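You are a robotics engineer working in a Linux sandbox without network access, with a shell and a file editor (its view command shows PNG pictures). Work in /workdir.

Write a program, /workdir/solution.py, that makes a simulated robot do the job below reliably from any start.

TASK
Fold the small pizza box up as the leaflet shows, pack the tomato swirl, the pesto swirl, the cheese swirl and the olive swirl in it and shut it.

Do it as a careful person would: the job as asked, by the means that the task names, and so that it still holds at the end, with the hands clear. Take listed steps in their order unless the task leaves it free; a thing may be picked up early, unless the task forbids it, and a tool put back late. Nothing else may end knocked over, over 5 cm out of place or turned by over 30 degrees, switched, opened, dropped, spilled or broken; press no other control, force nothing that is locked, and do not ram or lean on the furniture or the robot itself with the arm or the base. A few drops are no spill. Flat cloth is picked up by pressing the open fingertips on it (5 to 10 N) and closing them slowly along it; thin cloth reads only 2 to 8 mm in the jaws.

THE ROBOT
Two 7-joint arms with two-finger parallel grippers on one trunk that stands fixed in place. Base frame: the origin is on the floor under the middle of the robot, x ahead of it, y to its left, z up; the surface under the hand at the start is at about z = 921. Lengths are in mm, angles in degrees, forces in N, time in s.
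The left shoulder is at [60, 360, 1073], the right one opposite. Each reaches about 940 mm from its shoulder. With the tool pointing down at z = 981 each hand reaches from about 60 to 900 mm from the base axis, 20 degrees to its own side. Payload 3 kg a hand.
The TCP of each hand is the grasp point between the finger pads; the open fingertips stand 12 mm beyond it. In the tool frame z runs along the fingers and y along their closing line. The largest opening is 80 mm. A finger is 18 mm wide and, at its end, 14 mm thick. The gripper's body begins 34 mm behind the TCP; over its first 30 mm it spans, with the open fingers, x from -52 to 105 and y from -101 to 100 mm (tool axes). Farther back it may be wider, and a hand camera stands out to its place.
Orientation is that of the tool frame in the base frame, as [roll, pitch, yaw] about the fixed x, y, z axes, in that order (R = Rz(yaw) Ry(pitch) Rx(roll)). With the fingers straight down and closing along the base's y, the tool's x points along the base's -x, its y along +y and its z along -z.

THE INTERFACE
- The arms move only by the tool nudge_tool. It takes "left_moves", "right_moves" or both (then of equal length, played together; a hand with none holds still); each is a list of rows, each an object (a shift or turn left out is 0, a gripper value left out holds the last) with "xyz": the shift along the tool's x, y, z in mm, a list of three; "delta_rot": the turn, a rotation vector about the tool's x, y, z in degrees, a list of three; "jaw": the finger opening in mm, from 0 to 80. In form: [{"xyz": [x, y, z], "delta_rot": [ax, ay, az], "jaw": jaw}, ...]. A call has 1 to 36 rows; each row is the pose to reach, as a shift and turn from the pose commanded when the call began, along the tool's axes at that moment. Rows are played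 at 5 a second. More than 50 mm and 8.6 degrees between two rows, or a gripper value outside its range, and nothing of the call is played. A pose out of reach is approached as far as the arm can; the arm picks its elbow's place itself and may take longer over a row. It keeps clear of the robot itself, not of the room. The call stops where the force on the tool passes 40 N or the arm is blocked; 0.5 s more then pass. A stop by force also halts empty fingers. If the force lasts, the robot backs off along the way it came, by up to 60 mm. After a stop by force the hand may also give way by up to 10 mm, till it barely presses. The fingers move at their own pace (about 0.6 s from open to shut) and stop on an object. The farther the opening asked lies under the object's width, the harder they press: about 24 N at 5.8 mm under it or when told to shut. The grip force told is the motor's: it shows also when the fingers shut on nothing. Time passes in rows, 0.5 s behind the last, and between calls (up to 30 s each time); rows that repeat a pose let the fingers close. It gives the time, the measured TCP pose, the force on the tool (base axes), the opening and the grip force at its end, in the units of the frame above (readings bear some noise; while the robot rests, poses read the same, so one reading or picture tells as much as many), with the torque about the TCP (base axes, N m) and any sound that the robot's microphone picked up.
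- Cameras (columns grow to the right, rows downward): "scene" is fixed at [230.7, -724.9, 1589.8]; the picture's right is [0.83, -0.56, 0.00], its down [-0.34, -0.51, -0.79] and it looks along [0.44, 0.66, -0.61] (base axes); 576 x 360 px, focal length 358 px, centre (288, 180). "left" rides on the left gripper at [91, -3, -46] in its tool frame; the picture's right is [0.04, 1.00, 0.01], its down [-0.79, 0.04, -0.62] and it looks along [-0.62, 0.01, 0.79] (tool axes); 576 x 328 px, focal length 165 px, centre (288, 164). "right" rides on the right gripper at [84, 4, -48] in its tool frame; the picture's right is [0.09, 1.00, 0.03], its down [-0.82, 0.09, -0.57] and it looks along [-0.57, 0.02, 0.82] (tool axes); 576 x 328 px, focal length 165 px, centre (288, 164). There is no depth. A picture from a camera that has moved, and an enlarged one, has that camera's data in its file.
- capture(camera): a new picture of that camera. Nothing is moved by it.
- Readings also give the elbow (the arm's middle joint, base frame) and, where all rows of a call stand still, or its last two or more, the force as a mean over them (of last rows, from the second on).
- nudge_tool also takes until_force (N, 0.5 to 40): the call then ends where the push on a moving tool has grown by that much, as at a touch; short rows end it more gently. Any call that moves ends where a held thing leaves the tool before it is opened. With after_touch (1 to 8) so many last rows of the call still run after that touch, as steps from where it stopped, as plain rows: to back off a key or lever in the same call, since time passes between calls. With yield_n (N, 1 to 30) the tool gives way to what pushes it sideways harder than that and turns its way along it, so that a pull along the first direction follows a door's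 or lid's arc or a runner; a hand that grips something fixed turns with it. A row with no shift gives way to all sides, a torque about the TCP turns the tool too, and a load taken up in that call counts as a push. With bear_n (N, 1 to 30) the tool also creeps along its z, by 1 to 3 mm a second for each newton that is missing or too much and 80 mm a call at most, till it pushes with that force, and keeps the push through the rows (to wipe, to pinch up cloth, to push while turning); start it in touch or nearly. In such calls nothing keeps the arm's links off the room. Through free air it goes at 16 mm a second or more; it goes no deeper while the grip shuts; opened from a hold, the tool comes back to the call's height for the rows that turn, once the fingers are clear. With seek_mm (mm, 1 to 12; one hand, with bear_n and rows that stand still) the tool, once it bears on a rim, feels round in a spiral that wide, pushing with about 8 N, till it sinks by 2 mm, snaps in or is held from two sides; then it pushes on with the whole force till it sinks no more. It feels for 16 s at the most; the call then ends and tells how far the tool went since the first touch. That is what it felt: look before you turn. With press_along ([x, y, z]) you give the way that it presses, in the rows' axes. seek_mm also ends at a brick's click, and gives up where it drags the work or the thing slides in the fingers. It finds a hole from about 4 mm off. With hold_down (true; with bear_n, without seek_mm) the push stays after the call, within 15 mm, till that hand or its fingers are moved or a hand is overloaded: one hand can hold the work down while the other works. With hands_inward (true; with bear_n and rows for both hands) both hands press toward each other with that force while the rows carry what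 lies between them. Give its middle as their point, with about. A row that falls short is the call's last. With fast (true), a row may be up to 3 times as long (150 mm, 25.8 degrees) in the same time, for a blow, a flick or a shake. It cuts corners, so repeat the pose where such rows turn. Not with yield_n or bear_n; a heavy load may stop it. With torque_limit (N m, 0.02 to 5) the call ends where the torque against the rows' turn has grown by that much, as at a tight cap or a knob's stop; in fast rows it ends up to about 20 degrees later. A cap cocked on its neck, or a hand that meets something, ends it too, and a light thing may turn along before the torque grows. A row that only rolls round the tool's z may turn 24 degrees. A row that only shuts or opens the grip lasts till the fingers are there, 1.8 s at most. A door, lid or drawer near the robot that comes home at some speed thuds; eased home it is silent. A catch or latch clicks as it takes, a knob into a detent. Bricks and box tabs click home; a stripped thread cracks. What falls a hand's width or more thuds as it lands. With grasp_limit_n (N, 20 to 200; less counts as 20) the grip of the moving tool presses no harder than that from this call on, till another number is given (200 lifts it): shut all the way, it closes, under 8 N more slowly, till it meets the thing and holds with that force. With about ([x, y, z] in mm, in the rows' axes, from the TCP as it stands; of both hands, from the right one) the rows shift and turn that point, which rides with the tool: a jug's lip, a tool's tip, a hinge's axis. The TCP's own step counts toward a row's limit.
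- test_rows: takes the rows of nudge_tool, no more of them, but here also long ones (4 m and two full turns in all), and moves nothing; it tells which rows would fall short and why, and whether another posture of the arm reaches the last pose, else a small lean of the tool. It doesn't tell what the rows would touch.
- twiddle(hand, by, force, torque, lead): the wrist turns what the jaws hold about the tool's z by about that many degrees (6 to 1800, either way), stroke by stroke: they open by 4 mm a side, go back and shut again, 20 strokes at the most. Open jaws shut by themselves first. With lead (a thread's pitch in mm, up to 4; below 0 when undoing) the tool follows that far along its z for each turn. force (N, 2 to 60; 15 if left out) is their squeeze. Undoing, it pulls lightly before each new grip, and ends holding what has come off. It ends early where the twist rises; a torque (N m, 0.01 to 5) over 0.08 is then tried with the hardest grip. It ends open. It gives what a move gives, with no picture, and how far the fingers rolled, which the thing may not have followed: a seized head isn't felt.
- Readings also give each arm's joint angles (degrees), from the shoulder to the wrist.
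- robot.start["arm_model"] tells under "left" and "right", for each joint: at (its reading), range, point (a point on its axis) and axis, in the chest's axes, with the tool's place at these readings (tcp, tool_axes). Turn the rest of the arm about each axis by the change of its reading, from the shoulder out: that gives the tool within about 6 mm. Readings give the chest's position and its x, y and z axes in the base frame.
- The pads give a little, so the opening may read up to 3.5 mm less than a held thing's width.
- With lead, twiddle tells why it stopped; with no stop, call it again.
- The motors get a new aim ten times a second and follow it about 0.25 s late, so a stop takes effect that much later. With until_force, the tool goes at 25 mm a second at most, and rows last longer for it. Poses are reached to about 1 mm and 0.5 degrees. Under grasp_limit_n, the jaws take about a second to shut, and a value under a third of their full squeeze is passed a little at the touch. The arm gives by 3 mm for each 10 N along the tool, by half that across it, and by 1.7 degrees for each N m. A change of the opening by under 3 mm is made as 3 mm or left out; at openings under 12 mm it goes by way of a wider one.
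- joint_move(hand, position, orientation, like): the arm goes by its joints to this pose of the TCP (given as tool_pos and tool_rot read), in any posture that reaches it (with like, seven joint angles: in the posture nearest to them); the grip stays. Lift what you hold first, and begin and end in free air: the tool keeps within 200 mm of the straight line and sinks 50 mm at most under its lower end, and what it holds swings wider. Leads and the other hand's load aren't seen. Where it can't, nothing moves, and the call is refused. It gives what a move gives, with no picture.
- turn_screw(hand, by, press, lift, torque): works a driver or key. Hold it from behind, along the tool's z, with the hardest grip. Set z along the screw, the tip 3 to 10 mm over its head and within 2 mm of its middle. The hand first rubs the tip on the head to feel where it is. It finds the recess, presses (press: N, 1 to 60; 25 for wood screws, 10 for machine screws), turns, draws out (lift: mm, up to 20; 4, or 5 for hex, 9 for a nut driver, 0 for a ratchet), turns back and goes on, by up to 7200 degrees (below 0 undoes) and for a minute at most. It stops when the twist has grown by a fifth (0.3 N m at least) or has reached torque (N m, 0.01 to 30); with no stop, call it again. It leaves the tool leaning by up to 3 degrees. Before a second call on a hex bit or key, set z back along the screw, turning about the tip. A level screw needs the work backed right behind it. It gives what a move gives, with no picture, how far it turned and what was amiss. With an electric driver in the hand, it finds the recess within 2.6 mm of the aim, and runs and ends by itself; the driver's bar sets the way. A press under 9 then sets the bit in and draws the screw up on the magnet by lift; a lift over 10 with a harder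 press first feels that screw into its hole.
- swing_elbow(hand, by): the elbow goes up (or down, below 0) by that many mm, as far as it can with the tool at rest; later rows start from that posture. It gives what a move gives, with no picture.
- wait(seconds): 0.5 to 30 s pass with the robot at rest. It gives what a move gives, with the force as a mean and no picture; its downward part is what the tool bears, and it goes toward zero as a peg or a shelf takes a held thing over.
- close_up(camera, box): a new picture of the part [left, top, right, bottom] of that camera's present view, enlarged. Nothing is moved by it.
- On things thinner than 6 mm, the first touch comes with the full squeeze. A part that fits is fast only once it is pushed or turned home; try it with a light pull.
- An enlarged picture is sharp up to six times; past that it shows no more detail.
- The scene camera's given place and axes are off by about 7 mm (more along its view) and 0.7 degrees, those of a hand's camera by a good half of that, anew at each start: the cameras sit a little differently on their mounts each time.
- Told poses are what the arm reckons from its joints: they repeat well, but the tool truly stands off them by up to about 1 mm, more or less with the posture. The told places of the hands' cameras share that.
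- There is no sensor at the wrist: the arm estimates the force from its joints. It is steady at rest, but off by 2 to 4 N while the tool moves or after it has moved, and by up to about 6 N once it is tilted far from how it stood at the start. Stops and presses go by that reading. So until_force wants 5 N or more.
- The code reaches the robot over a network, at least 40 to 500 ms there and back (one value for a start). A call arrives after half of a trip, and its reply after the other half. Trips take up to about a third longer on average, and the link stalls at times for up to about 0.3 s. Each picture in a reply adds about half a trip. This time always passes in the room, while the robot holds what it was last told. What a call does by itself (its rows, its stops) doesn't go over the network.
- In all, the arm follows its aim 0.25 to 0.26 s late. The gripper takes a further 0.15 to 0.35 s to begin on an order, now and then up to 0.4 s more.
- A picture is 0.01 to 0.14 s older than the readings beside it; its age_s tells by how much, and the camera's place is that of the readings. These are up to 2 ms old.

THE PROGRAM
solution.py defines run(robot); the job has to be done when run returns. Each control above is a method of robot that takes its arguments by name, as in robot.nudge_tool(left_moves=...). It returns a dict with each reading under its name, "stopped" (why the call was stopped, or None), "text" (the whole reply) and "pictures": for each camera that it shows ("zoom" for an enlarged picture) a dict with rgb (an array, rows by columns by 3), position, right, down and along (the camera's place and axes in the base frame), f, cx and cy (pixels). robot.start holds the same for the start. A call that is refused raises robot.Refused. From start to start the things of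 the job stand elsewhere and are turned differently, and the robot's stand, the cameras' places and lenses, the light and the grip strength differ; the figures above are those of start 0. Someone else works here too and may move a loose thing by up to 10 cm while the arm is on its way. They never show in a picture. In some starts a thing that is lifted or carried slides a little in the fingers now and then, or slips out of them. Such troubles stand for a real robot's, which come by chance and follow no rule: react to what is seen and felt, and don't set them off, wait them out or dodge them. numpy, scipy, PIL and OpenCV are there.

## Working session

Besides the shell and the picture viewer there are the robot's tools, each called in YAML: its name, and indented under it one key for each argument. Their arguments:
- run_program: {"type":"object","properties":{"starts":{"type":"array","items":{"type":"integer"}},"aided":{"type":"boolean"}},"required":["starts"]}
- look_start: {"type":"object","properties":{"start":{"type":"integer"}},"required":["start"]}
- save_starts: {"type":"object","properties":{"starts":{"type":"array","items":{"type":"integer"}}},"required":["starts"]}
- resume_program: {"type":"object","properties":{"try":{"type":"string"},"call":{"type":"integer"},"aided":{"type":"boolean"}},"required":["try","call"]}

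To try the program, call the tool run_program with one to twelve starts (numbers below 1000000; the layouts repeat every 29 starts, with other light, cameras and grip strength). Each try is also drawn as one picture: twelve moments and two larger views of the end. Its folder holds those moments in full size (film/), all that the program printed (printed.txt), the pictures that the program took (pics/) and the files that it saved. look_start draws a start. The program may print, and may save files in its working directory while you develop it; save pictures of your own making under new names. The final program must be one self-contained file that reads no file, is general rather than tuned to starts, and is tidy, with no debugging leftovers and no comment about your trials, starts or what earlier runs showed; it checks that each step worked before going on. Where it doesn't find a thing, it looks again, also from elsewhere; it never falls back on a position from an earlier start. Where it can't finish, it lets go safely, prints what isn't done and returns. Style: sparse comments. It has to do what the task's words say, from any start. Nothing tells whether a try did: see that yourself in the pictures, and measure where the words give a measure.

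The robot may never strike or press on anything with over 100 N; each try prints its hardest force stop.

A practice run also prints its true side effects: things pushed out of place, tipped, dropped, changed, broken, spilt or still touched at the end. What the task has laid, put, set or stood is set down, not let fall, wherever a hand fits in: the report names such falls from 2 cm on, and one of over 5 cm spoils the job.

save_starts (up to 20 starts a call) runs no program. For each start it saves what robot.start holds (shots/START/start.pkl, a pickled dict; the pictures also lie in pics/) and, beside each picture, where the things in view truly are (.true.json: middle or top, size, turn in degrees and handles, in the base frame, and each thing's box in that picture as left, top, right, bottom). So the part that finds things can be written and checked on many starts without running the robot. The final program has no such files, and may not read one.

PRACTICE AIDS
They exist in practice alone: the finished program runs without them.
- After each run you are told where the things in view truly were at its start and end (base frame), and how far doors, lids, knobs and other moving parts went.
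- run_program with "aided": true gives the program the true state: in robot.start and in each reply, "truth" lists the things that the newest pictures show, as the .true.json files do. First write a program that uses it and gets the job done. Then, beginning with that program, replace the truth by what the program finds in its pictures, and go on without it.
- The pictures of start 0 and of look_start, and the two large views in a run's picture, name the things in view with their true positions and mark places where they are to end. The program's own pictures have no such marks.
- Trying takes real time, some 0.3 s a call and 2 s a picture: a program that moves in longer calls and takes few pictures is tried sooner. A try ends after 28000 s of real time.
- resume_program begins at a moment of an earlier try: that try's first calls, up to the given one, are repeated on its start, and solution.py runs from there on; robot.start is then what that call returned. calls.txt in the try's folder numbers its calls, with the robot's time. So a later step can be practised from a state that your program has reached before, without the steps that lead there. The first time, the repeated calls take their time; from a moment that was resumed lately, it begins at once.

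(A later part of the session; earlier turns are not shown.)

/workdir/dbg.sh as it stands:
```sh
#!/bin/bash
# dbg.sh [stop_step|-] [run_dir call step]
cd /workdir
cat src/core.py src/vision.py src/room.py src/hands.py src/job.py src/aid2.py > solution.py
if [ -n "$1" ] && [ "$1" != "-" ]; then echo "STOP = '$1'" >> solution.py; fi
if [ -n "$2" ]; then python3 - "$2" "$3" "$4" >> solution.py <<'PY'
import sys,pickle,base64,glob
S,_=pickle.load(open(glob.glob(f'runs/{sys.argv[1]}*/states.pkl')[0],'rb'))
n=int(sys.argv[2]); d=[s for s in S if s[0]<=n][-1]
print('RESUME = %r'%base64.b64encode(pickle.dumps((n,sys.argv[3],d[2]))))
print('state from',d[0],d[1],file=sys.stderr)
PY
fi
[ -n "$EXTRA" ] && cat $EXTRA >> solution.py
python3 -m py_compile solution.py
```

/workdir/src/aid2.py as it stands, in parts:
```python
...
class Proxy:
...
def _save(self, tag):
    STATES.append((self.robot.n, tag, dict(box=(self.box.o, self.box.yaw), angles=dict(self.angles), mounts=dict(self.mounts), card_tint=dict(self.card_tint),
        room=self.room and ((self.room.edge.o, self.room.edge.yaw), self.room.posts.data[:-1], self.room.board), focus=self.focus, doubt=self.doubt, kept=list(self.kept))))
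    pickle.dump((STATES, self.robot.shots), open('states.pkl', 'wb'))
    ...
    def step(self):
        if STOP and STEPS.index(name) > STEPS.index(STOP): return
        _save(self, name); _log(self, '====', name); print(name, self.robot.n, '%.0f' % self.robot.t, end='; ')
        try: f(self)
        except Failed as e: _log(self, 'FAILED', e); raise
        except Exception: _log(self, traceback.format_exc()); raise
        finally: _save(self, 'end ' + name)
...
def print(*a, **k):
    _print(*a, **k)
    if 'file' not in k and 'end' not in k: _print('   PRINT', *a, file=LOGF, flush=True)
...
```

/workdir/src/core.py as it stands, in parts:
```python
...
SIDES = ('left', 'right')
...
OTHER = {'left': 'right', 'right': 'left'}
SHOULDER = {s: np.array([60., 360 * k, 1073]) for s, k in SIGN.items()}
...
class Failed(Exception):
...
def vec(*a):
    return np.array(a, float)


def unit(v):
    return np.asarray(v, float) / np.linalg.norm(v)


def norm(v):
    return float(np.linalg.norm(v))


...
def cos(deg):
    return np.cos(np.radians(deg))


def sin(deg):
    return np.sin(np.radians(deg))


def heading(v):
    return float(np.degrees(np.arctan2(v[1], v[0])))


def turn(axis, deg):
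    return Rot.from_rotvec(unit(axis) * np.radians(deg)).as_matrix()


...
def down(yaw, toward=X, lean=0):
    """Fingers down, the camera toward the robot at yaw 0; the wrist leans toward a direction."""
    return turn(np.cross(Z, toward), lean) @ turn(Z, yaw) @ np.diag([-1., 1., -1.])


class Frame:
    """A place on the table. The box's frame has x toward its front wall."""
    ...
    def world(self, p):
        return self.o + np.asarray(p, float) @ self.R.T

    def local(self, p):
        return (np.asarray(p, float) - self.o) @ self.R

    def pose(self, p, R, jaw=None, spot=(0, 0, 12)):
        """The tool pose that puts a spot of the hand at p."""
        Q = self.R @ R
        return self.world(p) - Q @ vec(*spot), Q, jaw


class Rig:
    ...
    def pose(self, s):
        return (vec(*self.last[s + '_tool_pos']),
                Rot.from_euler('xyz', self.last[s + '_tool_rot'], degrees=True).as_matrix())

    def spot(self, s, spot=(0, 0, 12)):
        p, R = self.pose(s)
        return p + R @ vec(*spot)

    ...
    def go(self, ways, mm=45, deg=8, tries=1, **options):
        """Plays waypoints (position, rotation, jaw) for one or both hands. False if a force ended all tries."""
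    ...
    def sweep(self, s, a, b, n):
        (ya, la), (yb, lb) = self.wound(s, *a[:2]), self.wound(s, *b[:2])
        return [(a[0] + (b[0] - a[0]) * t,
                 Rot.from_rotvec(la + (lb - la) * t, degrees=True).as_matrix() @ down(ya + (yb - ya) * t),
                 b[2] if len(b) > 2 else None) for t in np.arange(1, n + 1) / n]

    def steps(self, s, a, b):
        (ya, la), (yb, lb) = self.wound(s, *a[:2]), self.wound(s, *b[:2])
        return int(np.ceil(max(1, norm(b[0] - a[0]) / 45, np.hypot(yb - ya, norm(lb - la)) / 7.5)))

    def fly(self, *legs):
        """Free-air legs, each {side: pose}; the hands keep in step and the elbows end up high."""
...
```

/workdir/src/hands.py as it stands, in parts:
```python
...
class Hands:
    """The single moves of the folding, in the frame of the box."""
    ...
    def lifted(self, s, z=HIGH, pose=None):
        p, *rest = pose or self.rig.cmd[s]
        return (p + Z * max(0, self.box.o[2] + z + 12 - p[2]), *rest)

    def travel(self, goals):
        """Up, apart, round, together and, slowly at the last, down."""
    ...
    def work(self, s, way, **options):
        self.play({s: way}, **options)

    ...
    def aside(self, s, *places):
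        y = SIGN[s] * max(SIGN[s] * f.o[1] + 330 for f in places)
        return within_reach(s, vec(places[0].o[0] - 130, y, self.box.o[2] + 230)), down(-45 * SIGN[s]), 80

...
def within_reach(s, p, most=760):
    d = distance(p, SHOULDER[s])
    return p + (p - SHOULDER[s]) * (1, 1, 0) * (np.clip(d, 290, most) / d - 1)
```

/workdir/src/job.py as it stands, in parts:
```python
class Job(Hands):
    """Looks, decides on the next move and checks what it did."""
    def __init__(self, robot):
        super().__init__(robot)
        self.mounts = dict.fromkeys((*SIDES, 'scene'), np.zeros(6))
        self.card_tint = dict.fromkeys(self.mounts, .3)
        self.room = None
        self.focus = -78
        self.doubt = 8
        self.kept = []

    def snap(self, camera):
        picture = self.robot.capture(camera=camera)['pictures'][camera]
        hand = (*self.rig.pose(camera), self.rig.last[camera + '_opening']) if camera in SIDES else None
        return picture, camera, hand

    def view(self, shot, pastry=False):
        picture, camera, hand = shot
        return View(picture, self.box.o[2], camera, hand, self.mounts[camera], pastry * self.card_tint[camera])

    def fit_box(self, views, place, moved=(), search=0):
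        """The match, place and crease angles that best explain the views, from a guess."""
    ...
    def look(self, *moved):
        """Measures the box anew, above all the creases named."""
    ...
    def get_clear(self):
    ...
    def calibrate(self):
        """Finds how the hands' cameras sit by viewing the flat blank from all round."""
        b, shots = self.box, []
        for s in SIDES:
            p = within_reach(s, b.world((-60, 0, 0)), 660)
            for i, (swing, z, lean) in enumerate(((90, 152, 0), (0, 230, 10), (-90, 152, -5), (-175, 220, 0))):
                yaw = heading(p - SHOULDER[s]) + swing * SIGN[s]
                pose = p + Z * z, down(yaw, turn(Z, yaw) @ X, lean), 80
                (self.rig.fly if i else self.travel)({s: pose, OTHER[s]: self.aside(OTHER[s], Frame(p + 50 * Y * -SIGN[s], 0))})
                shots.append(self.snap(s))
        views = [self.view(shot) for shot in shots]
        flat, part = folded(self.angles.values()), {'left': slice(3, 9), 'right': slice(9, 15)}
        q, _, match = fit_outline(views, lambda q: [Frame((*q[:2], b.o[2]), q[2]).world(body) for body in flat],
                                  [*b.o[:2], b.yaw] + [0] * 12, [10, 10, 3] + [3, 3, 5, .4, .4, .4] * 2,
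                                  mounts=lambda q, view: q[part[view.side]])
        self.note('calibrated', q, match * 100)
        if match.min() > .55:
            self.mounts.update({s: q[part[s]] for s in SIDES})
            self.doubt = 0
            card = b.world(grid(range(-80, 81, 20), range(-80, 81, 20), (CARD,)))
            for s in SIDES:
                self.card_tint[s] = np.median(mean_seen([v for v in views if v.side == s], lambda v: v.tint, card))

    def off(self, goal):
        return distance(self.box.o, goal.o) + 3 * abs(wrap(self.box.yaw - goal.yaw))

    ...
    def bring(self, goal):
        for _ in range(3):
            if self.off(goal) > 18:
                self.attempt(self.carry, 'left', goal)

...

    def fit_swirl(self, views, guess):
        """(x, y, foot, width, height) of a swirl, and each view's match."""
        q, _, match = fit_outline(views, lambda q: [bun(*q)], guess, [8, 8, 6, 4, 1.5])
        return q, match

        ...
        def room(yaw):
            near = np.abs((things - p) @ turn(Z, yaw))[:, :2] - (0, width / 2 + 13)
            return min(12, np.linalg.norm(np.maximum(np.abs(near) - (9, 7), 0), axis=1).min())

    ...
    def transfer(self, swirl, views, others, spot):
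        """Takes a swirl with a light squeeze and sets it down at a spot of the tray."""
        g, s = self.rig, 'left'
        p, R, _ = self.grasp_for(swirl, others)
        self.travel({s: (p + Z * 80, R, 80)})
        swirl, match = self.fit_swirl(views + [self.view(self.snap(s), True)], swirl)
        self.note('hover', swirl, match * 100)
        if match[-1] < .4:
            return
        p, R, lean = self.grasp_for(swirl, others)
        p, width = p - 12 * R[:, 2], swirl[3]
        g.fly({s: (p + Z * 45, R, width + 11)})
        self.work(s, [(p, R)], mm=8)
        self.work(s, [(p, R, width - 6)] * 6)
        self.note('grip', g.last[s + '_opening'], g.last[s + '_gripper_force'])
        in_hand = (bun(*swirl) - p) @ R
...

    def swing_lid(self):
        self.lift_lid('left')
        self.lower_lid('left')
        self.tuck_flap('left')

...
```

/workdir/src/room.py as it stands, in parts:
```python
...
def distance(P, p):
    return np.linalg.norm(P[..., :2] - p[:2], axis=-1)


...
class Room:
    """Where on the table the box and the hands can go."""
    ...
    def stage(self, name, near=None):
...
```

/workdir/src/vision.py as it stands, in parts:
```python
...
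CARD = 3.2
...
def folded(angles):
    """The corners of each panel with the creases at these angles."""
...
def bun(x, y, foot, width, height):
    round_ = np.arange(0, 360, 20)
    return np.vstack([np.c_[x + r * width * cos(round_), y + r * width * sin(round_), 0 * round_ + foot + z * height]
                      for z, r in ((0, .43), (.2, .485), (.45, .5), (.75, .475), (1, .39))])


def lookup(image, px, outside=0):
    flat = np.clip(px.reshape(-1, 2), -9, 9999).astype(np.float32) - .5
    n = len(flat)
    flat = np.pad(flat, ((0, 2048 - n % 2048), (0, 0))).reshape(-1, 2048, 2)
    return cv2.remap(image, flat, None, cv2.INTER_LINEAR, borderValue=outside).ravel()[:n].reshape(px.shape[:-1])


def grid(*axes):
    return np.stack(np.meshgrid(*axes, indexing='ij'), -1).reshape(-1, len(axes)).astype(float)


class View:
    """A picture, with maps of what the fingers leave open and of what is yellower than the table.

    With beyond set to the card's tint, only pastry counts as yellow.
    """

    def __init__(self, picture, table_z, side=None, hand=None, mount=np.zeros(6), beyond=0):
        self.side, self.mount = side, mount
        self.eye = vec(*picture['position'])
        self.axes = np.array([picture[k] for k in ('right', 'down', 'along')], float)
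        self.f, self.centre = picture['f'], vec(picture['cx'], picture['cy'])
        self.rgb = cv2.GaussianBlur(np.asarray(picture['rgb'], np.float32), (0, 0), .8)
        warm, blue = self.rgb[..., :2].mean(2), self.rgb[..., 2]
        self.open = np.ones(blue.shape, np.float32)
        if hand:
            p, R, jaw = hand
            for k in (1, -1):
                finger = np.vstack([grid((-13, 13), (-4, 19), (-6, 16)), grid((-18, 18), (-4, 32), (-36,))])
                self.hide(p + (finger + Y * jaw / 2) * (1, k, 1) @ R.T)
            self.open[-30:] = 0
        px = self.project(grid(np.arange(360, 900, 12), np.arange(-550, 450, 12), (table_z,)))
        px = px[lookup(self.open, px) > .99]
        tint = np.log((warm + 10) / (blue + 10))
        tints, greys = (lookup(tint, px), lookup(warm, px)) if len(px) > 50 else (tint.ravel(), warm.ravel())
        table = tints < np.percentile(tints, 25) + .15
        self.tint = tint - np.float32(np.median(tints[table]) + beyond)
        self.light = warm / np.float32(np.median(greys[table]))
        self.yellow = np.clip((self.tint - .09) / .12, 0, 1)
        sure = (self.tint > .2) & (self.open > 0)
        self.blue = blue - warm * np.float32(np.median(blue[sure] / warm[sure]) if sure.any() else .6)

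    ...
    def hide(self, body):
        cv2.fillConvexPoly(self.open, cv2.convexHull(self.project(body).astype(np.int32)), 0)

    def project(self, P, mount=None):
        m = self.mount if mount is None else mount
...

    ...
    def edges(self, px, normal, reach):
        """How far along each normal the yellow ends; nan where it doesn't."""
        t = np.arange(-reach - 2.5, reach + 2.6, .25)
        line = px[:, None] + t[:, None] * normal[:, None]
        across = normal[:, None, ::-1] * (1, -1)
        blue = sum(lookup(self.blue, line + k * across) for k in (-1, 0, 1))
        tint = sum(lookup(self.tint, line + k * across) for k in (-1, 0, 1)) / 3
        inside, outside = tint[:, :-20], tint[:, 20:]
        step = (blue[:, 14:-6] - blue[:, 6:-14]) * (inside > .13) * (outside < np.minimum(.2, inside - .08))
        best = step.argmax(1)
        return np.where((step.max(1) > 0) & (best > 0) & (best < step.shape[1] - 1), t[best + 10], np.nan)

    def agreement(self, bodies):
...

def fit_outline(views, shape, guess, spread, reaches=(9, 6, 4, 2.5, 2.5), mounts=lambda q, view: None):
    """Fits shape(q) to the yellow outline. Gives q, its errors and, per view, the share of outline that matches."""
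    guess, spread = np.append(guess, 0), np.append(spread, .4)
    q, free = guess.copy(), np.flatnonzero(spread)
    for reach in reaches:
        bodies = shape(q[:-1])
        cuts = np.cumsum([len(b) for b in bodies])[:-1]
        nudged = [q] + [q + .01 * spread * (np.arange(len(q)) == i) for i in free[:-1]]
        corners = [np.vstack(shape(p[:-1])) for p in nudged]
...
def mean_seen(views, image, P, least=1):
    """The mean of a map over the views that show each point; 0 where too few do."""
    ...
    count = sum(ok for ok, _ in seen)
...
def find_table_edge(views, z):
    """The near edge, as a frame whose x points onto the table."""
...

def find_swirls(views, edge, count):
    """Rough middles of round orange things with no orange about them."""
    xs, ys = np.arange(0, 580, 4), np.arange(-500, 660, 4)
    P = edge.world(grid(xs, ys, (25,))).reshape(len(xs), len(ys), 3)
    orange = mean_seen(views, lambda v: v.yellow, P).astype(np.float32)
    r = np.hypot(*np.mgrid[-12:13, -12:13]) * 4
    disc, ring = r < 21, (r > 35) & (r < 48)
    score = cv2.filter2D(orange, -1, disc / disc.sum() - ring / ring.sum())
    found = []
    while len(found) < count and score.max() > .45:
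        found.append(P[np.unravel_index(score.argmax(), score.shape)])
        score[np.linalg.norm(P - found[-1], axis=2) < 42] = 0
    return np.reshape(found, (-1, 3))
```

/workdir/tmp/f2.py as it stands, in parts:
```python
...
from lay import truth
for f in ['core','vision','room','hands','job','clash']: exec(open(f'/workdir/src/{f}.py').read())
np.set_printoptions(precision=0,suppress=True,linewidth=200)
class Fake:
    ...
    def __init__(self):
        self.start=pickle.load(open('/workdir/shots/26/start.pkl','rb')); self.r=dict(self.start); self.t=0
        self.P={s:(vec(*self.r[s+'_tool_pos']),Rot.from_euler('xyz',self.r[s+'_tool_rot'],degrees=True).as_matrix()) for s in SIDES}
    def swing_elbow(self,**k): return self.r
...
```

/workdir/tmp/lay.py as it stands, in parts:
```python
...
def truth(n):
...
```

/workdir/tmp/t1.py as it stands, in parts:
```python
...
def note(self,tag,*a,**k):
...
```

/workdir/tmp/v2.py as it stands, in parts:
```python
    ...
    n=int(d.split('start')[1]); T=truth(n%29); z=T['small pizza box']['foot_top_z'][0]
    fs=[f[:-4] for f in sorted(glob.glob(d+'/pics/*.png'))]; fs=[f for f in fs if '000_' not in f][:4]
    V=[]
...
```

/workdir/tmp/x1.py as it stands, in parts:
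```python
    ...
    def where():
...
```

View /workdir/tmp/v.png

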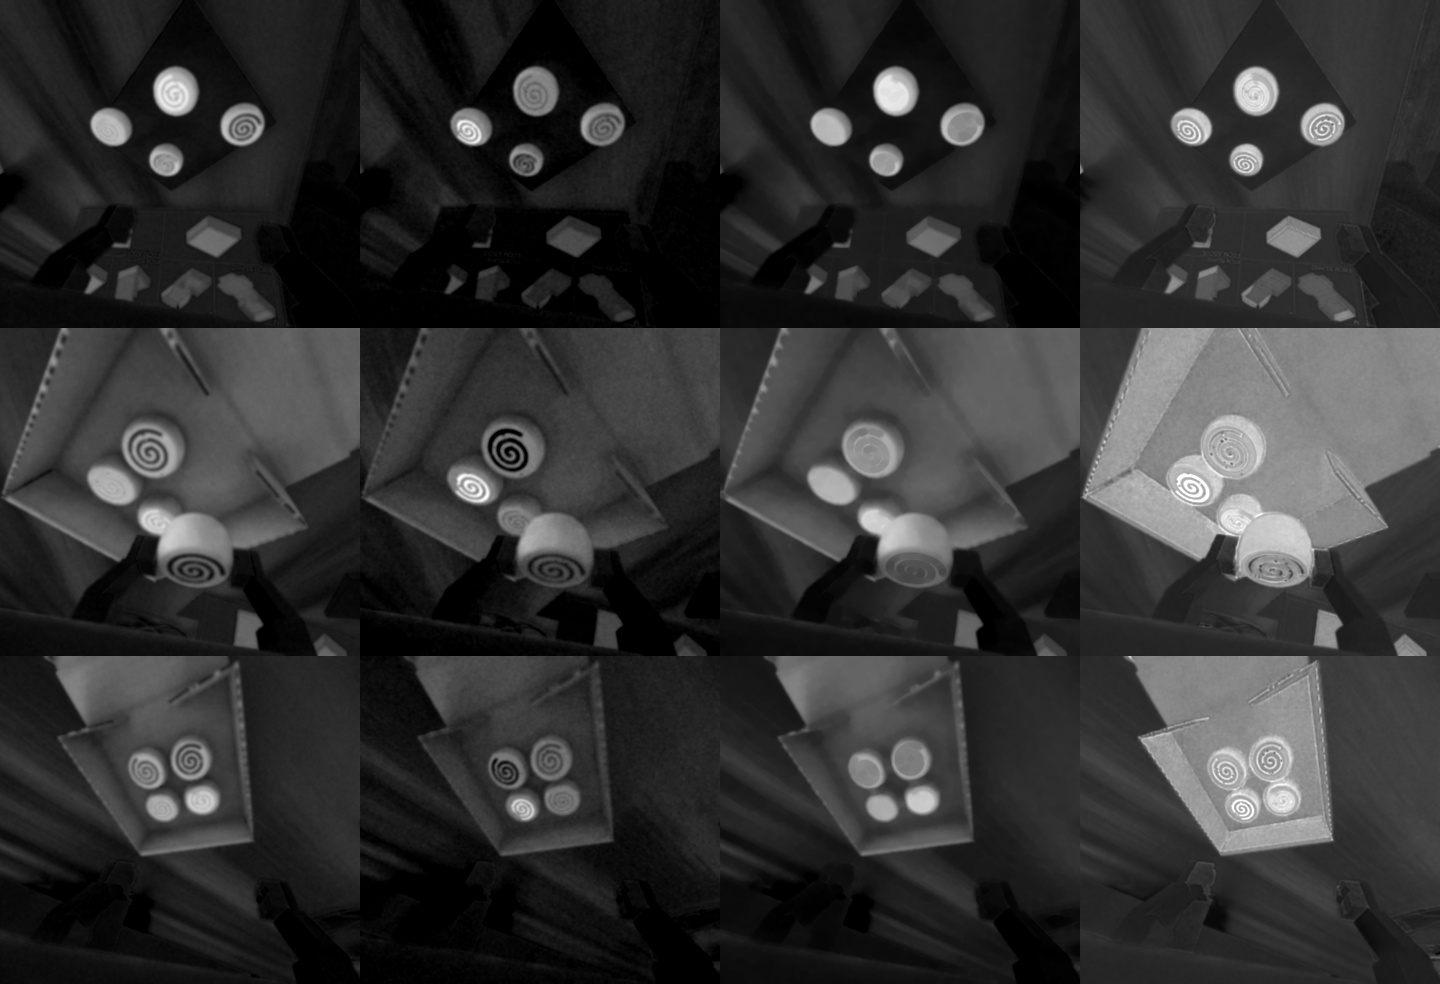

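```bash
cd /workdir && cp src/vision.py tmp/vision_v2.py && cp src/job.py tmp/job_v2.py && python3 - <<'E'
p='src/vision.py'; s=open(p).read()
s=s.replace('''    """A picture, with maps of what the fingers leave open and of what is yellower than the table.

    With beyond set to the card's tint, only pastry counts as yellow.
    """
''','''    """A picture, with maps of what the fingers leave open and of what is yellower than the table."""
''')
s=s.replace("mount=np.zeros(6), beyond=0):","mount=np.zeros(6)):").replace("np.median(tints[table]) + beyond)","np.median(tints[table]))")
s=s.replace('''def fit_outline(''','''class PastryView(View):
    """Pastry is told from card, too, by the strength of its orange."""

    def __init__(self, *args):
        super().__init__(*args)
        table = np.median(self.rgb[(np.abs(self.tint) < .05) & (np.abs(self.light - 1) < .3)], axis=0)
        orange = np.maximum((self.rgb / table) @ np.float32((1, -.5, -.5)), -.03)
        self.orange = cv2.morphologyEx(orange, cv2.MORPH_CLOSE, np.ones((5, 5))) + np.float32(.1)

    def edges(self, px, normal, reach):
        t = np.arange(-reach - 2.5, reach + 2.6, .25)
        orange = lookup(self.orange, px[:, None] + t[:, None] * normal[:, None])
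        inside, outside = orange[:, :-20], orange[:, 20:]
        return peaks(t[10:-10], (orange[:, 6:-14] - orange[:, 14:-6]) * (inside > 1.1 * outside + .04))


def peaks(t, steps):
    best = steps.argmax(1)
    return np.where((steps.max(1) > 0) & (best > 0) & (best < len(t) - 1), t[best], np.nan)


def fit_outline(''')
s=s.replace('''        best = step.argmax(1)
        return np.where((step.max(1) > 0) & (best > 0) & (best < step.shape[1] - 1), t[best + 10], np.nan)
''','''        return peaks(t[10:-10], step)
''')
a=s.index("def find_swirls")
s=s[:a]+'''def find_swirls(views, edge, count):
    """Rough middles of round things whose orange ends on all sides."""
    xs, ys = np.arange(0, 580, 3), np.arange(-500, 660, 3)
    P = edge.world(grid(xs, ys, (21,))).reshape(len(xs), len(ys), 3)
    score, seen = 0, 0
    for view in views:
        px = view.project(P)
        shown = lookup(view.open, px) > .99
        orange = np.log(lookup(view.orange, px, 1))
        for a in range(0, 360, 20):
            ring = [np.roll(orange, (-round(r * cos(a)), -round(r * sin(a))), (0, 1)) for r in (6, 7.5, 9.5, 11.5)]
            score += np.clip(np.maximum(ring[0] - ring[2], ring[1] - ring[3]) / .3, -1, 1) * shown / 18
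        seen += shown
    score = cv2.blur(score / np.maximum(seen, 2), (3, 3))
    found = []
    while len(found) < count and score.max() > .45:
        found.append(P[np.unravel_index(score.argmax(), score.shape)])
        SCORES.append(score.max())
        score[np.linalg.norm(P - found[-1], axis=2) < 42] = 0
    return np.reshape(found, (-1, 3))
SCORES = []
'''
open(p,'w').write(s)
p='src/job.py'; s=open(p).read()
s=s.replace("""    def view(self, shot, pastry=False):
        picture, camera, hand = shot
        return View(picture, self.box.o[2], camera, hand, self.mounts[camera], pastry * self.card_tint[camera])""","""    def view(self, shot, kind=View):
        picture, camera, hand = shot
        return kind(picture, self.box.o[2], camera, hand, self.mounts[camera])""")
s=s.replace("        self.card_tint = dict.fromkeys(self.mounts, .3)\n","")
s=s.replace("""            card = b.world(grid(range(-80, 81, 20), range(-80, 81, 20), (CARD,)))
            for s in SIDES:
                self.card_tint[s] = np.median(mean_seen([v for v in views if v.side == s], lambda v: v.tint, card))
""","")
s=s.replace(", True)",", PastryView)")
open(p,'w').write(s)
p='src/aid2.py'; s=open(p).read()
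s=s.replace(" card_tint=dict(self.card_tint),","")
open(p,'w').write(s)
E
cat > tmp/off.py <<'E'
import pickle,sys,time,glob,json,re
from PIL import Image
for f in ['core','vision','room','hands','job']: exec(open(f'/workdir/src/{f}.py').read())
np.set_printoptions(precision=1,suppress=True,linewidth=220)
Hands.note=lambda *a,**k:None
class R0: start=pickle.load(open('/workdir/shots/26/start.pkl','rb'))
def readpic(f):
    j=json.load(open(f.replace('.png','.json'))); j=j.get('camera',j) if isinstance(j.get('camera'),dict) else j
    return dict(j,rgb=np.array(Image.open(f).convert('RGB')))
def load(prefix):
    d=sorted(glob.glob(f'/workdir/runs/{prefix}*'))[-1]; S,sh=pickle.load(open(d+'/states.pkl','rb'))
    fs=sorted([f for f in glob.glob(d+'/pics/*.png') if 'zoom' not in f],key=lambda f:int(f.split('/')[-1].split('_')[0]))
    cams=[f.split('_')[-1][:-4] for f in fs]; want=[x[1] for x in sh]
    o=max(i for i in range(0,5) if cams[i:i+len(want)]==want)
    shots={}; T={}
    for f,(n,c,r,t) in zip(fs[o:],sh):
        hand=(vec(*r[c+'_tool_pos']),Rot.from_euler('xyz',r[c+'_tool_rot'],degrees=True).as_matrix(),r[c+'_opening']) if c in SIDES else None
        shots[n]=(f,c,hand); T[n]=t
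    def job(n):
        j=Job(R0); x=dict([s for s in S if s[0]<=n][-1][2]); x['box']=Frame(*x['box']); r=x['room']; x['room']=r and Room(Frame(*r[0]),r[1],r[2]); j.__dict__.update(x); return j
    return job,lambda n:(readpic(shots[n][0]),*shots[n][1:]),T,shots
E
cat runs/074_start1/pics/430_left.json
```

```text
{"position": [616.5, 356.3, 1139.1], "right": [0.3096, 0.9451, -0.1041], "down": [0.7793, -0.1895, 0.5973], "along": [0.5447, -0.2661, -0.7953], "f": 156.6, "cx": 288.0, "cy": 164.0, "age_s": 0.09}
```

```bash
cd /workdir && cat > tmp/c3.py <<'E'
exec(open('/workdir/tmp/off.py').read())
job,shot,T,shots=load('074')
for pair in ((375,377),(391,393),(395,397),(408,410),(428,430),(449,451),(453,455),(466,468),(474,476),(478,480),(482,484)):
    j=job(pair[0]); t=time.time(); views=[j.view(shot(n),PastryView) for n in pair]; SCORES.clear()
    P=find_swirls(views,j.room.edge,6); print(pair,np.array(SCORES)*100,'%.1fs'%(time.time()-t))
    tr=[v['centre'] for n in pair for k,v in T[n].items() if 'swirl' in k]
    for p in P:
        q,m=j.fit_swirl(views,(*p[:2],j.box.o[2]+8,52,25.5)); e=min((vec(*c)-(q[0],q[1],q[2]+q[4]/2) for c in tr),key=norm) if tr else None
        print('    ',p[:2],q,m*100,e)
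E
python3 tmp/c3.py
```

```text
(375, 377) [99.3 99.3 95.8 92.4 49.5 47.4] 0.1s
     [650.6 315.4] [648.4 313.6 941.   50.5  25.9] [100. 100.] [-0.4 -0.6 -2.9]
     [670.6 205.1] [664.6 214.1 940.2  50.6  26. ] [100. 100.] [-0.6 -1.1 -2.2]
     [742.1 261.8] [733.  266.2 940.2  50.6  26.1] [100. 100.] [-1.  -0.2 -2.2]
     [714.2 384.9] [706.3 378.1 940.1  50.6  26.1] [100. 100.] [-1.3 -0.1 -2.1]
     [789.7  58.6] [782.1  55.8 931.4  51.6  25.4] [ 5.  14.3] [-118.1  157.2    6.9]
     [592.2 269.5] [586.1 270.7 928.1  51.9  25.4] [ 9.7 18.8] [61.9 42.3 10.2]
(391, 393) [99.3 63.7 58.6 53.  49.1 48.2] 0.1s
     [ 579.8 -160.1] [ 573.5 -157.3  938.8   43.4   23.9] [70.8 82.4] [ 0.5  2.3 -9.7]
     [ 357.3 -483.1] [ 361.9 -487.9  938.1   52.4   25.5] [18.5  0. ] [212.1 332.9  -9.9]
     [ 703.1 -129.3] [ 692.6 -123.7  927.6   53.1   25. ] [34.3 14.3] [-118.6  -31.3    0.9]
     [ 617.5 -241.9] [ 605.8 -238.   927.9   52.4   25.1] [19.2 22.2] [-31.8  83.    0.5]
     [784.2  32. ] [784.2  32.  934.2  52.   25.5] [0. 0.] [-52.2 234.    4. ]
     [ 399.1 -487. ] [ 397.8 -478.5  923.    51.4   24.8] [23.1  0. ] [176.2 323.5   5.6]
(395, 397) [99.5 95.8 92.1 48.1 47.9] 0.0s
     [650.6 315.4] [648.7 313.7 940.5  50.7  25.8] [100. 100.] [-0.7 -0.7 -2.4]
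     [742.4 264.8] [733.5 266.  939.5  50.5  26.5] [100. 100.] [-1.5 -0.  -1.7]
     [714.2 384.9] [706.8 378.3 939.7  50.8  25.9] [100. 100.] [-1.8 -0.3 -1.7]
     [592.2 269.5] [586.2 271.1 930.2  51.7  25.5] [ 9.7 12.5] [61.8 41.9  8.1]
     [789.7  58.6] [783.3  58.4 930.5  51.5  25.3] [ 0.  17.1] [-51.3 207.6   7.8]
(408, 410) [99.6 99.4 64.2 58.5 52.4 49.6] 0.1s
     [ 576.8 -159.9] [ 573.8 -158.   938.3   43.    23.9] [83.3 79.4] [ 0.2  3.  -9.2]
     [ 536.1 -110.9] [ 534.4 -108.2  933.    49.5   26. ] [92.5 74.4] [-0.4  0.2 -5. ]
     [ 357.3 -483.1] [ 361.2 -487.5  937.8   52.1   25.5] [22.2  0. ] [212.8 332.5  -9.5]
     [ 703.1 -129.3] [ 691.9 -123.8  927.8   53.3   25.1] [34.3 14.3] [-117.9  -31.2    0.7]
     [ 600.1 -267.4] [ 593.8 -256.5  927.2   51.3   25. ] [23.8 18.5] [-19.8 101.5   1.3]
     [ 628.1 -224.8] [ 618.3 -218.8  929.6   51.5   25.2] [19.2 16. ] [-44.3  63.8  -1.2]
(428, 430) [98.9 98.6 61.8 59.6 53.  49.7] 0.1s
     [ 579.8 -160.1] [ 573.9 -157.6  938.5   42.9   24.1] [79.2 79.4] [ 0.1  2.6 -9.5]
     [ 535.  -122.9] [ 532.3 -119.2  933.7   49.5   26.3] [90.  81.6] [-0.3 -0.8 -5.9]
     [ 360.3 -483.4] [ 357.9 -485.5  938.3   52.2   25.5] [19.2  0. ] [216.1 330.5 -10. ]
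     [ 703.1 -129.3] [ 692.8 -123.   928.    52.2   25.1] [31.4 14.3] [-118.8  -32.     0.4]
     [ 600.1 -267.4] [ 592.5 -257.4  926.4   51.6   25. ] [27.3  7.1] [-18.5 102.4   2.1]
     [786.9  28.7] [786.9  28.7 934.2  52.   25.5] [0. 0.] [-212.9 -183.7   -6. ]
(449, 451) [99.6 98.9 98.7 62.  61.5 52.4] 0.1s
     [ 617.3 -112.4] [ 613.2 -108.3  941.    43.2   23.8] [75.7 50. ] [ -2.2  -0.7 -11.9]
     [ 579.8 -160.1] [ 573.7 -157.7  937.9   43.1   24.1] [80.  66.7] [ 0.3  2.7 -9. ]
     [ 535.  -122.9] [ 532.3 -119.3  933.6   49.2   26.4] [92.5 68.3] [-0.3 -0.7 -5.8]
     [ 360.3 -483.4] [ 362.9 -478.2  922.6   51.2   24.8] [15.4  8.2] [211.1 323.2   6. ]
     [ 699.6 -135. ] [ 691.1 -124.   927.8   54.2   25.1] [33.3 14.3] [-80.1  15.    0.7]
     [ 600.1 -267.4] [ 593.6 -256.4  927.    51.5   25. ] [19.  10.7] [-19.6 101.4   1.5]
(453, 455) [92.5 49.3 48.3] 0.0s
     [713.9 381.9] [706.7 378.1 939.6  50.8  26.1] [100. 100.] [-1.7 -0.1 -1.7]
     [789.7  58.6] [780.9  54.3 931.6  51.4  25.3] [ 0.  17.1] [-169.9 -163.3   -3.2]
     [589.2 269.8] [584.8 273.2 927.6  52.2  25.4] [11.5 14.3] [120.2 104.8  10.7]
(466, 468) [99.  98.8 98.2 97.7 62.3 60.6] 0.0s
     [ 617.3 -112.4] [ 614.1 -109.2  939.2   43.7   23.5] [78.4 52.9] [ -3.1   0.2 -10. ]
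     [ 579.8 -160.1] [ 574.2 -158.   937.5   43.3   24.1] [84.  66.7] [-0.2  3.  -8.5]
     [572.3 -78.1] [568.8 -76.5 937.1  47.5  24.9] [92.1 66.7] [-0.8  0.5 -8.6]
     [ 532.  -122.6] [ 532.5 -119.4  937.7   47.5   25. ] [72.5 89.5] [-0.5 -0.6 -9.2]
     [ 360.3 -483.4] [ 368.  -477.9  922.5   51.8   24.8] [15.4  0. ] [206.  322.9   6.2]
     [ 699.6 -135. ] [ 692.  -123.6  928.3   53.1   25.1] [33.3 14.3] [-81.   14.6   0.2]
(474, 476) [96.1 92.6 89.2 82.4 58.2 54.3] 0.1s
     [ 575.7 -171.8] [ 577.8 -178.   923.9   43.3   22.6] [61.5 51.4] [-3.8 23.   5.8]
     [ 616.5 -121.3] [ 615.4 -121.8  926.3   45.    24. ] [42.3 34.4] [-4.4 12.8  2.7]
     [ 531.2 -131.6] [ 531.1 -135.4  928.    48.    22.5] [53.3 39.2] [ 0.9 15.4  1.8]
     [568.5 -86.8] [570.  -82.4 931.2  44.7  22.8] [32.1 72.1] [-2.   6.4 -1.6]
     [ 630. -466.] [ 630.3 -468.9  939.3   52.6   25.6] [30.  18.2] [-56.3 313.9 -11.1]
     [ 618.4 -395.7] [ 617.  -397.   937.    51.7   25.7] [4.8 2.4] [-43.  242.   -8.8]
(478, 480) [88.3 72.7 67.1 64.8 50.5 48.8] 0.1s
     [ 628.2 -125.4] [ 614.7 -113.6  926.5   51.3   25.1] [57.7 60. ] [-3.7  4.6  2. ]
     [580.4 -87.9] [576.8 -86.9 943.9  55.8  27.2] [50. 85.] [ -8.8  10.9 -16.5]
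     [ 250.  -208.2] [ 249.1 -204.5  924.7   50.4   24.9] [12.5  9.8] [282.9  84.5   3.8]
     [587.8 254.9] [587.8 254.9 934.2  52.   25.5] [0. 0.] [ -19.8 -330.9   -6. ]
     [427.8 -76.9] [429.2 -73.6 931.5  51.7  25.4] [10.  11.8] [102.8 -46.4  -3.2]
     [ 738.7 -168.7] [ 729.1 -166.   922.    51.3   24.8] [54.5 31.8] [-118.1   57.     6.6]
(482, 484) [50.7] 0.0s
     [790.8  70.5] [784.6  71.5 929.8  51.4  25.2] [ 0.  11.8] [-173.6 -180.5   -1.5]
```

```bash
cd /workdir && python3 - <<'E'
p='src/job.py'; s=open(p).read()
a=s.index("    def fit_swirl"); b=s.index("    def swing_lid")
s=s[:a]+'''    def fit_swirl(self, views, p):
        """(x, y, foot, width, height) of the swirl near p, and each view's match. On the card its foot is in shade."""
        u, v, _ = self.box.local((*p[:2], 0))
        if -316 < u < 90 and abs(v) < 87:
            guess, spread, shade = (*p[:2], self.box.o[2] + CARD, *self.size), (8, 8, 0, 0, 0), vec(0, 0, 6, -1, -6)
        else:
            guess, spread, shade = (*p[:2], self.box.o[2] + 8, *self.size), (8, 8, 6, 4, 1.5), 0
        q, _, match = fit_outline(views, lambda q: [bun(*q + shade)], guess, spread)
        return q, match

    def see_swirls(self, spot):
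        z, views = self.box.o[2], []
        yaw = heading(spot - SHOULDER['left'])
        for k in (1, -1):
            p = within_reach('left', vec(*spot[:2], z + 175) + turn(Z, yaw) @ vec(30, 35 * k, 0), 735)
            self.travel({'left': (p, down(yaw - 15 * k), 80), 'right': self.aside('right', self.box, Frame(p, 0))})
            views.append(self.view(self.snap('left'), PastryView))
        fits = [self.fit_swirl(views, p) for p in find_swirls(views, self.room.edge, 5)]
        self.note('swirls', *[np.r_[q, m * 100] for q, m in fits])
        return [(q, views) for q, match in fits
                if match.mean() > .5 and 40 < q[3] < 66 and q[2] < z + 24 and distance(q, spot) < 190]

    def grasp_for(self, swirl, others):
        """The turn of the hand that leaves the fingers the most room."""
        p, width = vec(*swirl[:2], swirl[2] + 7), swirl[3]
        back = unit((SHOULDER['left'] - p) * (1, 1, 0))
        lean = np.clip((distance(p, SHOULDER['left']) - 765) / 3.6, 0, 25)
        card = np.vstack([np.linspace(b, np.roll(b, 1, axis=0), 20).reshape(-1, 3)
                          for b in folded(self.angles.values())])
        things = np.vstack([self.box.world(card[card[:, 2] > 20])] + [bun(*q) for q in others])

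        def room(yaw):
            near = np.abs((things - p) @ turn(Z, yaw))[:, :2] - (0, width / 2 + 13)
            return min(12, np.linalg.norm(np.maximum(np.abs(near) - (9, 7), 0), axis=1).min())

        turned = max(range(-85, 86, 5), key=lambda a: room(heading(-back) + a) - abs(a) * (1 + lean / 4) / 40)
        R = down(heading(-back) + turned, back, lean)
        return p - 12 * R[:, 2], R, lean

    def transfer(self, swirl, views, others, spot):
        """Takes a swirl with a light squeeze and sets it down at a spot of the tray. True if it got there in hand."""
        g, s = self.rig, 'left'
        p, R, _ = self.grasp_for(swirl, others)
        self.travel({s: (p + Z * 70, R, 80)})
        swirl, match = self.fit_swirl(views + [self.view(self.snap(s), PastryView)], swirl)
        self.note('hover', swirl, match * 100)
        if match[-1] < .45:
            return False
        p, R, lean = self.grasp_for(swirl, others)
        width, in_hand = swirl[3], (bun(*swirl) - p) @ R

        def at(z):
            return self.box.pose((*spot, z), down(45))

        def set_down(q, Q, *_):
            g.carrying = True
            held = g.go({s: [(q + Z * 4, Q), (q, Q)]}, mm=8)
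            g.carrying = False
            self.note('set', held, look=True)
            self.work(s, [(*g.cmd[s], width + 5)] * 5 + [self.lifted(s, 60)], mm=12)
            return held

        g.fly({s: (p + Z * 45, R, width + 11)})
        self.work(s, [(p, R)], mm=8)
        self.work(s, [(p, R, width - 6)] * 6)
        self.note('grip', g.last[s + '_opening'], g.last[s + '_gripper_force'])
        self.work(s, [self.lifted(s, 78)], mm=15)
        try:
            for _ in range(3):
                self.work(s, g.sweep(s, g.cmd[s], at(78), 20), mm=25)
                if self.check_load(s, in_hand):
                    return set_down(*at(CARD + 8 + width / 2 * sin(lean)))
        except Failed as trouble:
            print('A move failed:', trouble)
        self.work(s, g.sweep(s, g.cmd[s], self.lifted(s, 78, (p, R)), 20), mm=25)
        set_down(p, R)
        return False

    def check_load(self, s, in_hand):
        """Makes sure that the swirl is still held. True if the tray is still under it."""
        shot, aimed, (p, R) = self.snap(s), self.box, self.rig.pose(s)
        slid, _, match = fit_outline([self.view(shot, PastryView)], lambda q: [p + (in_hand + q) @ R.T], (0, 0, 0),
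                                     (3, 1, 3))
        self.note('load', slid, match * 100, self.rig.last[s + '_gripper_force'], self.rig.last[s + '_opening'])
        if match[0] < .4:
            raise Failed('the swirl has left the fingers')
        views = [self.view(shot), self.view(self.snap(OTHER[s]))]
        views[0].hide(p + (in_hand * 1.2 - in_hand.mean(0) * .2 + slid) @ R.T)
        found = self.fit_box(views, aimed)
        if found[0] < .6:
            found = max(found, self.fit_box(views, aimed, search=150), key=lambda f: f[0])
        self.seen(found, ())
        if found[0] > .5:
            self.box = found[1]
        return self.off(aimed) < 12

    def pack(self):
        places, laid = [self.room.board], set()
        self.bring(self.room.stage('pack', self.box))
        for _ in range(12):
            swirls = []
            for place in places:
                if len(swirls) < 4:
                    for q, views in self.see_swirls(place):
                        swirls += [(q, views)] * all(distance(q, known) > 30 for known, _ in swirls)
            if swirls and not laid:
                self.size = np.median([q[3:] for q, _ in swirls], axis=0)
            half = self.size[0] / 2
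            free, loose = {(1, 1), (1, -1), (-1, 1), (-1, -1)}, []
            for q, views in swirls:
                at = self.box.local(q[:3])[:2]
                if tuple(np.sign(at)) in laid & free and half - 3 < np.abs(at).min() and np.abs(at).max() < 75 - half:
                    free.remove(tuple(np.sign(at)))
                else:
                    loose.append((q, views))
            if not free:
                return
            laid -= free
            if loose:
                q, views = min(loose, key=lambda item: distance(item[0], self.box.o))
                others = [other for other, _ in swirls if other is not q]
                corner = max(free, key=lambda c: distance(self.box.world((*c, 0)), self.room.board))
                try:
                    if self.transfer(q, views, others, vec(*corner) * max(32, half + 3)):
                        laid.add(corner)
                except Failed as trouble:
                    print('A move failed:', trouble)
                    self.get_clear()
            else:
                self.look()
            between = (self.box.o + self.room.board) / 2
            places = [self.box.o, self.room.board, between, between - 200 * X, self.room.board + 150 * Y,
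                      self.room.board - 200 * X, between + 120 * X]
        raise Failed('not all four swirls are in the box')

'''+s[b:]
s=s.replace("        self.kept = []\n","        self.kept = []\n        self.size = vec(53, 25.5)\n")
open(p,'w').write(s)
p='src/vision.py'; s=open(p).read()
s=s.replace("score.max() > .45:","score.max() > .7:")
open(p,'w').write(s)
E
sed -i 's/j.fit_swirl(views,(\*p\[:2\],j.box.o\[2\]+8,52,25.5))/j.fit_swirl(views,p)/; s/j=job(pair\[0\]);/j=job(pair[0]); j.size=(50.6,26);/' tmp/c3.py; python3 tmp/c3.py; ls runs/*/states.pkl | tr '\n' ' '
```

```text
(375, 377) [99.3 99.3 95.8 92.4] 0.1s
     [650.6 315.4] [648.4 313.6 940.6  50.5  26.3] [100. 100.] [-0.4 -0.6 -2.8]
     [670.6 205.1] [664.6 214.1 940.1  50.4  26.3] [100. 100.] [-0.6 -1.1 -2.3]
     [742.1 261.8] [733.  266.2 939.9  50.4  26.5] [100. 100.] [-1.  -0.2 -2.2]
     [714.2 384.9] [706.3 378.1 939.9  50.6  26.3] [100. 100.] [-1.3 -0.1 -2.1]
(391, 393) [99.3] 0.1s
     [ 579.8 -160.1] [ 574.6 -155.5  929.4   50.6   26. ] [79.5 70. ] [-0.6  0.5 -1.4]
(395, 397) [99.5 95.8 92.1] 0.0s
     [650.6 315.4] [648.7 313.7 940.2  50.6  26.3] [100. 100.] [-0.7 -0.7 -2.4]
     [742.4 264.8] [733.5 266.  939.3  50.5  26.7] [100. 100.] [-1.5 -0.  -1.6]
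     [714.2 384.9] [706.7 378.2 939.6  50.6  26.3] [100.   97.7] [-1.7 -0.2 -1.8]
(408, 410) [99.6 99.4] 0.0s
     [ 576.8 -159.9] [ 574.4 -156.4  929.4   50.6   26. ] [65.8 57.5] [-0.4  1.4 -1.4]
     [ 536.1 -110.9] [ 534.6 -108.4  929.4   50.6   26. ] [92.3 74.4] [-0.6  0.4 -1.4]
(428, 430) [98.9 98.6] 0.0s
     [ 579.8 -160.1] [ 574.8 -158.1  929.4   50.6   26. ] [51.4 37.5] [-0.8  3.1 -1.4]
     [ 535.  -122.9] [ 532.6 -119.6  929.4   50.6   26. ] [85.  70.7] [-0.6 -0.4 -1.4]
(449, 451) [99.6 98.9 98.7] 0.0s
     [ 617.3 -112.4] [ 612.2 -108.8  929.4   50.6   26. ] [85. 75.] [-1.2 -0.2 -1.4]
     [ 579.8 -160.1] [ 574.9 -156.5  929.4   50.6   26. ] [61.5 67.5] [-0.9  1.5 -1.4]
     [ 535.  -122.9] [ 532.6 -119.7  929.4   50.6   26. ] [80.  67.4] [-0.6 -0.3 -1.4]
(453, 455) [92.5] 0.0s
     [713.9 381.9] [706.7 378.1 939.4  50.7  26.5] [100. 100.] [-1.7 -0.1 -1.6]
(466, 468) [99.  98.8 98.2 97.7] 0.0s
     [ 617.3 -112.4] [ 612.9 -109.4  929.4   50.6   26. ] [67.5 62.5] [-1.9  0.4 -1.4]
     [ 579.8 -160.1] [ 575.  -156.5  929.4   50.6   26. ] [60.5 60. ] [-1.   1.5 -1.4]
     [572.3 -78.1] [569.6 -76.2 929.4  50.6  26. ] [70.  67.4] [-1.6  0.2 -1.4]
     [ 532.  -122.6] [ 532.7 -119.8  929.4   50.6   26. ] [57.5 70.7] [-0.7 -0.2 -1.4]
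(474, 476) [96.1 92.6 89.2 82.4] 0.1s
     [ 575.7 -171.8] [ 577.3 -170.6  929.4   50.6   26. ] [18.5 47.5] [-3.3 15.6 -1.4]
     [ 616.5 -121.3] [ 612.1 -109.   929.4   50.6   26. ] [53.8 51.4] [-1.1 -0.  -1.4]
     [ 531.2 -131.6] [ 531.4 -129.9  929.4   50.6   26. ] [48.5 30.8] [ 0.6  9.9 -1.4]
     [568.5 -86.8] [570.  -82.8 929.4  50.6  26. ] [39.4 59.1] [-2.   6.8 -1.4]
(478, 480) [88.3 72.7] 0.0s
     [ 628.2 -125.4] [ 610.9 -110.1  929.4   50.6   26. ] [61.5 65. ] [ 0.1  1.1 -1.4]
     [580.4 -87.9] [578.7 -86.5 929.4  50.6  26. ] [46.2 59.1] [-10.7  10.5  -1.4]
(482, 484) [] 0.0s
runs/053_start1/states.pkl runs/053_start26/states.pkl runs/056_start1/states.pkl runs/061_start1/states.pkl runs/062_start1/states.pkl runs/063_start1/states.pkl runs/064_start1/states.pkl runs/065_start1/states.pkl runs/066_start1/states.pkl runs/067_start1/states.pkl runs/068_start1/states.pkl runs/070_start1/states.pkl runs/072_start1/states.pkl runs/073_start1/states.pkl runs/074_start1/states.pkl 
```

```bash
cd /workdir && grep -l "rooms.pkl" tmp/*.py; grep -l "find_swirls" tmp/*.py; ls runs | sed 's/_start.*//' | uniq -c | awk '$1>1' | tr '\n' ' '; cat $(grep -l "rooms.pkl" tmp/*.py | grep -v f3 | head -1)
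```

```text
tmp/f3.py
tmp/t4.py
tmp/c3.py
tmp/job_v2.py
tmp/v2.py
tmp/vision_v2.py
      6 048       6 051       2 053 exec(open('/workdir/tmp/f2.py').read())
import pickle
R={}
for n in range(29):
    r,b=room_of(n); R[n]=((r.edge.o,r.edge.yaw),r.posts.data[:-1],r.board,(b.o,b.yaw))
    print(n,r.edge.o[0],r.edge.yaw,r.board[:2],r.posts.data[:-1].mean(0),end=' |\n' if n%3==2 else ' | ')
pickle.dump(R,open('/workdir/tmp/rooms.pkl','wb'))
```

```bash
cd /workdir && cat > tmp/c4.py <<'E'
exec(open('/workdir/tmp/off.py').read())
sys.path.insert(0,'/workdir/tmp'); from lay import truth
for d in sorted(glob.glob('/workdir/runs/048*')+glob.glob('/workdir/runs/051*')+glob.glob('/workdir/runs/053*')+glob.glob('/workdir/runs/052*')):
    n=int(d.split('start')[1]); fs=[f for f in sorted(glob.glob(d+'/pics/*.png')) if ('left' in f or 'right' in f) and '/000' not in f][:4]
    if len(fs)<4: print(d,'few'); continue
    views=[PastryView(readpic(f),921) for f in fs]
    for v in views: v.open[-30:]=0
    SCORES.clear(); E=find_table_edge(views,921); P=find_swirls(views,E,6)
    S=np.array([t['centre'] for k,t in truth(n%29).items() if 'swirl' in k])
    print(n,np.array(SCORES)*100,np.array([distance(S,p).min() for p in P]))
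E
sed -i 's/score.max() > .7:/score.max() > THR:/; s/^SCORES = \[\]/SCORES = []; THR = .7/' src/vision.py; sed -i '1a THR=.3' tmp/c4.py; python3 tmp/c4.py
```

```text
13 [98.2 94.8 92.  79.9 51.1 44. ] [  6.6   8.2   5.3   4.4 309.5 188.6]
16 [76.4 68.7 64.8 61.3 58.7 58. ] [ 14.2  30.6  19.2 420.5  82.6 510.4]
19 [82.7 81.5 65.8 65.6 62.3 58.6] [  0.4   7.6   2.1   5.9 380.1 311.1]
20 [71.5 68.8 63.6 62.  56.7 55.7] [  5.5  13.9  93.9  19.3 280.5 389.6]
22 [99.1 99.  89.4 78.2 52.8 50.8] [  3.7   4.    1.6   3.9 275.  107.7]
9 [87.7 83.4 81.1 64.7 55.7 52.6] [  9.8  13.8  13.2   1.7 403.1 230.3]
2902 [91.5 91.  90.5 67.6 56.3 54.8] [  1.8   4.6   2.1   2.4 439.  401.2]
2908 [77.4 61.4 58.1 56.4 55.9 54.4] [ 15.3   9.3  18.5 105.8 218.7  16.8]
2910 [92.8 90.4 89.3 85.4 56.7 51.5] [ 12.5  13.9   3.5  10.3 276.3 764.8]
2915 [91.  90.4 86.9 65.9 52.5 50.2] [  4.6   1.    5.7   4.9 448.4 379.2]
2926 [85.4 83.2 81.6 74.4 58.1 56.7] [  4.5  11.3   3.   12.  552.7 694.4]
2928 [94.5 93.6 92.5 76.2 61.6 61.6] [  7.1   4.5   8.6   7.2 712.8 522.6]
/workdir/runs/052_start20 few
1 [94.9 93.5 93.2 89.9 56.7 55.4] [  7.4   6.    7.5  11.5  83.7 647.2]
26 [98.5 98.4 94.9 56.6 52.6 51.2] [  3.8   2.8   4.3  96.  390.  574.3]
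```

```bash
cd /workdir && python3 - <<'E'
p='src/vision.py'; s=open(p).read()
a=s.index("def find_swirls")
s=s[:a]+'''def over_table(edge, z):
    xs, ys = np.arange(0, 580, 3), np.arange(-500, 660, 3)
    return edge.world(grid(xs, ys, (z,))).reshape(len(xs), len(ys), 3)


def summits(P, score, least):
    found = []
    while len(found) < 4 and score.max() > least:
        found.append(P[np.unravel_index(score.argmax(), score.shape)])
        score[np.linalg.norm(P - found[-1], axis=2) < 42] = 0
    return np.reshape(found, (-1, 3))


def spot_swirls(views, edge):
    """From afar: orange blobs with no orange about them."""
    P = over_table(edge, 25)
    orange = mean_seen(views, lambda v: np.clip((v.tint - .39) / .12, 0, 1), P).astype(np.float32)
    r = np.hypot(*np.mgrid[-16:17, -16:17]) * 3
    disc, ring = r < 21, (r > 35) & (r < 48)
    return summits(P, cv2.filter2D(orange, -1, disc / disc.sum() - ring / ring.sum()), .45)


def find_swirls(views, edge):
    """From close by: round things whose orange fades on all sides."""
    P, score, seen = over_table(edge, 21), 0, 0
    for view in views:
        px = view.project(P)
        shown = lookup(view.open, px) > .99
        orange = np.log(lookup(view.orange, px, 1))
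        for a in range(0, 360, 20):
            ring = [np.roll(orange, (-round(r * cos(a)), -round(r * sin(a))), (0, 1)) for r in (6, 7.5, 9.5, 11.5)]
            score += np.clip(np.maximum(ring[0] - ring[2], ring[1] - ring[3]) / .3, -1, 1) * shown / 18
        seen += shown
    return summits(P, cv2.blur(score / np.maximum(seen, 2), (3, 3)), .72)
'''
open(p,'w').write(s)
p='src/job.py'; s=open(p).read()
s=s.replace("swirls = find_swirls([self.view(shot, PastryView) for shot in shots], edge, 4)","swirls = spot_swirls(views[:4], edge)")
s=s.replace("find_swirls(views, self.room.edge, 5)","find_swirls(views, self.room.edge)")
s=s.replace("if match.mean() > .5 and 40","if match.mean() > .35 and 40").replace("if match[-1] < .45:","if match[-1] < .4:")
open(p,'w').write(s)
E
sed -i 's/SCORES.clear(); //; s/P=find_swirls(views,E,6)/P=spot_swirls(views,E)/; s/np.array(SCORES)\*100,//' tmp/c4.py; python3 tmp/c4.py | tr '\n' ';'; ./dbg.sh - 073_start1 372 pack
```

```text
13 [6.2 4.3 3.8 6.9];16 [14.2 19.   8.  17.3];19 [6.3 6.  2.1 3.1];20 [4.7 7.5 9.3 4.3];22 [3.5 5.2 0.4 3.2];9 [ 7.2  9.9 10.2  4.7];2902 [0.4 1.  3.1 2.9];2908 [ 6.4 12.4  8.3 13.6];2910 [10.7  6.3 13.3 12.7];2915 [1.5 3.5 4.4 6.8];2926 [1.9 3.  5.7 3.3];2928 [4.5 1.4 2.2 2. ];/workdir/runs/052_start20 few;1 [0.7 1.8 2.9 4.4];26 [ 4.8  5.7  4.3 10.6];state from 372 end fold_lid
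```

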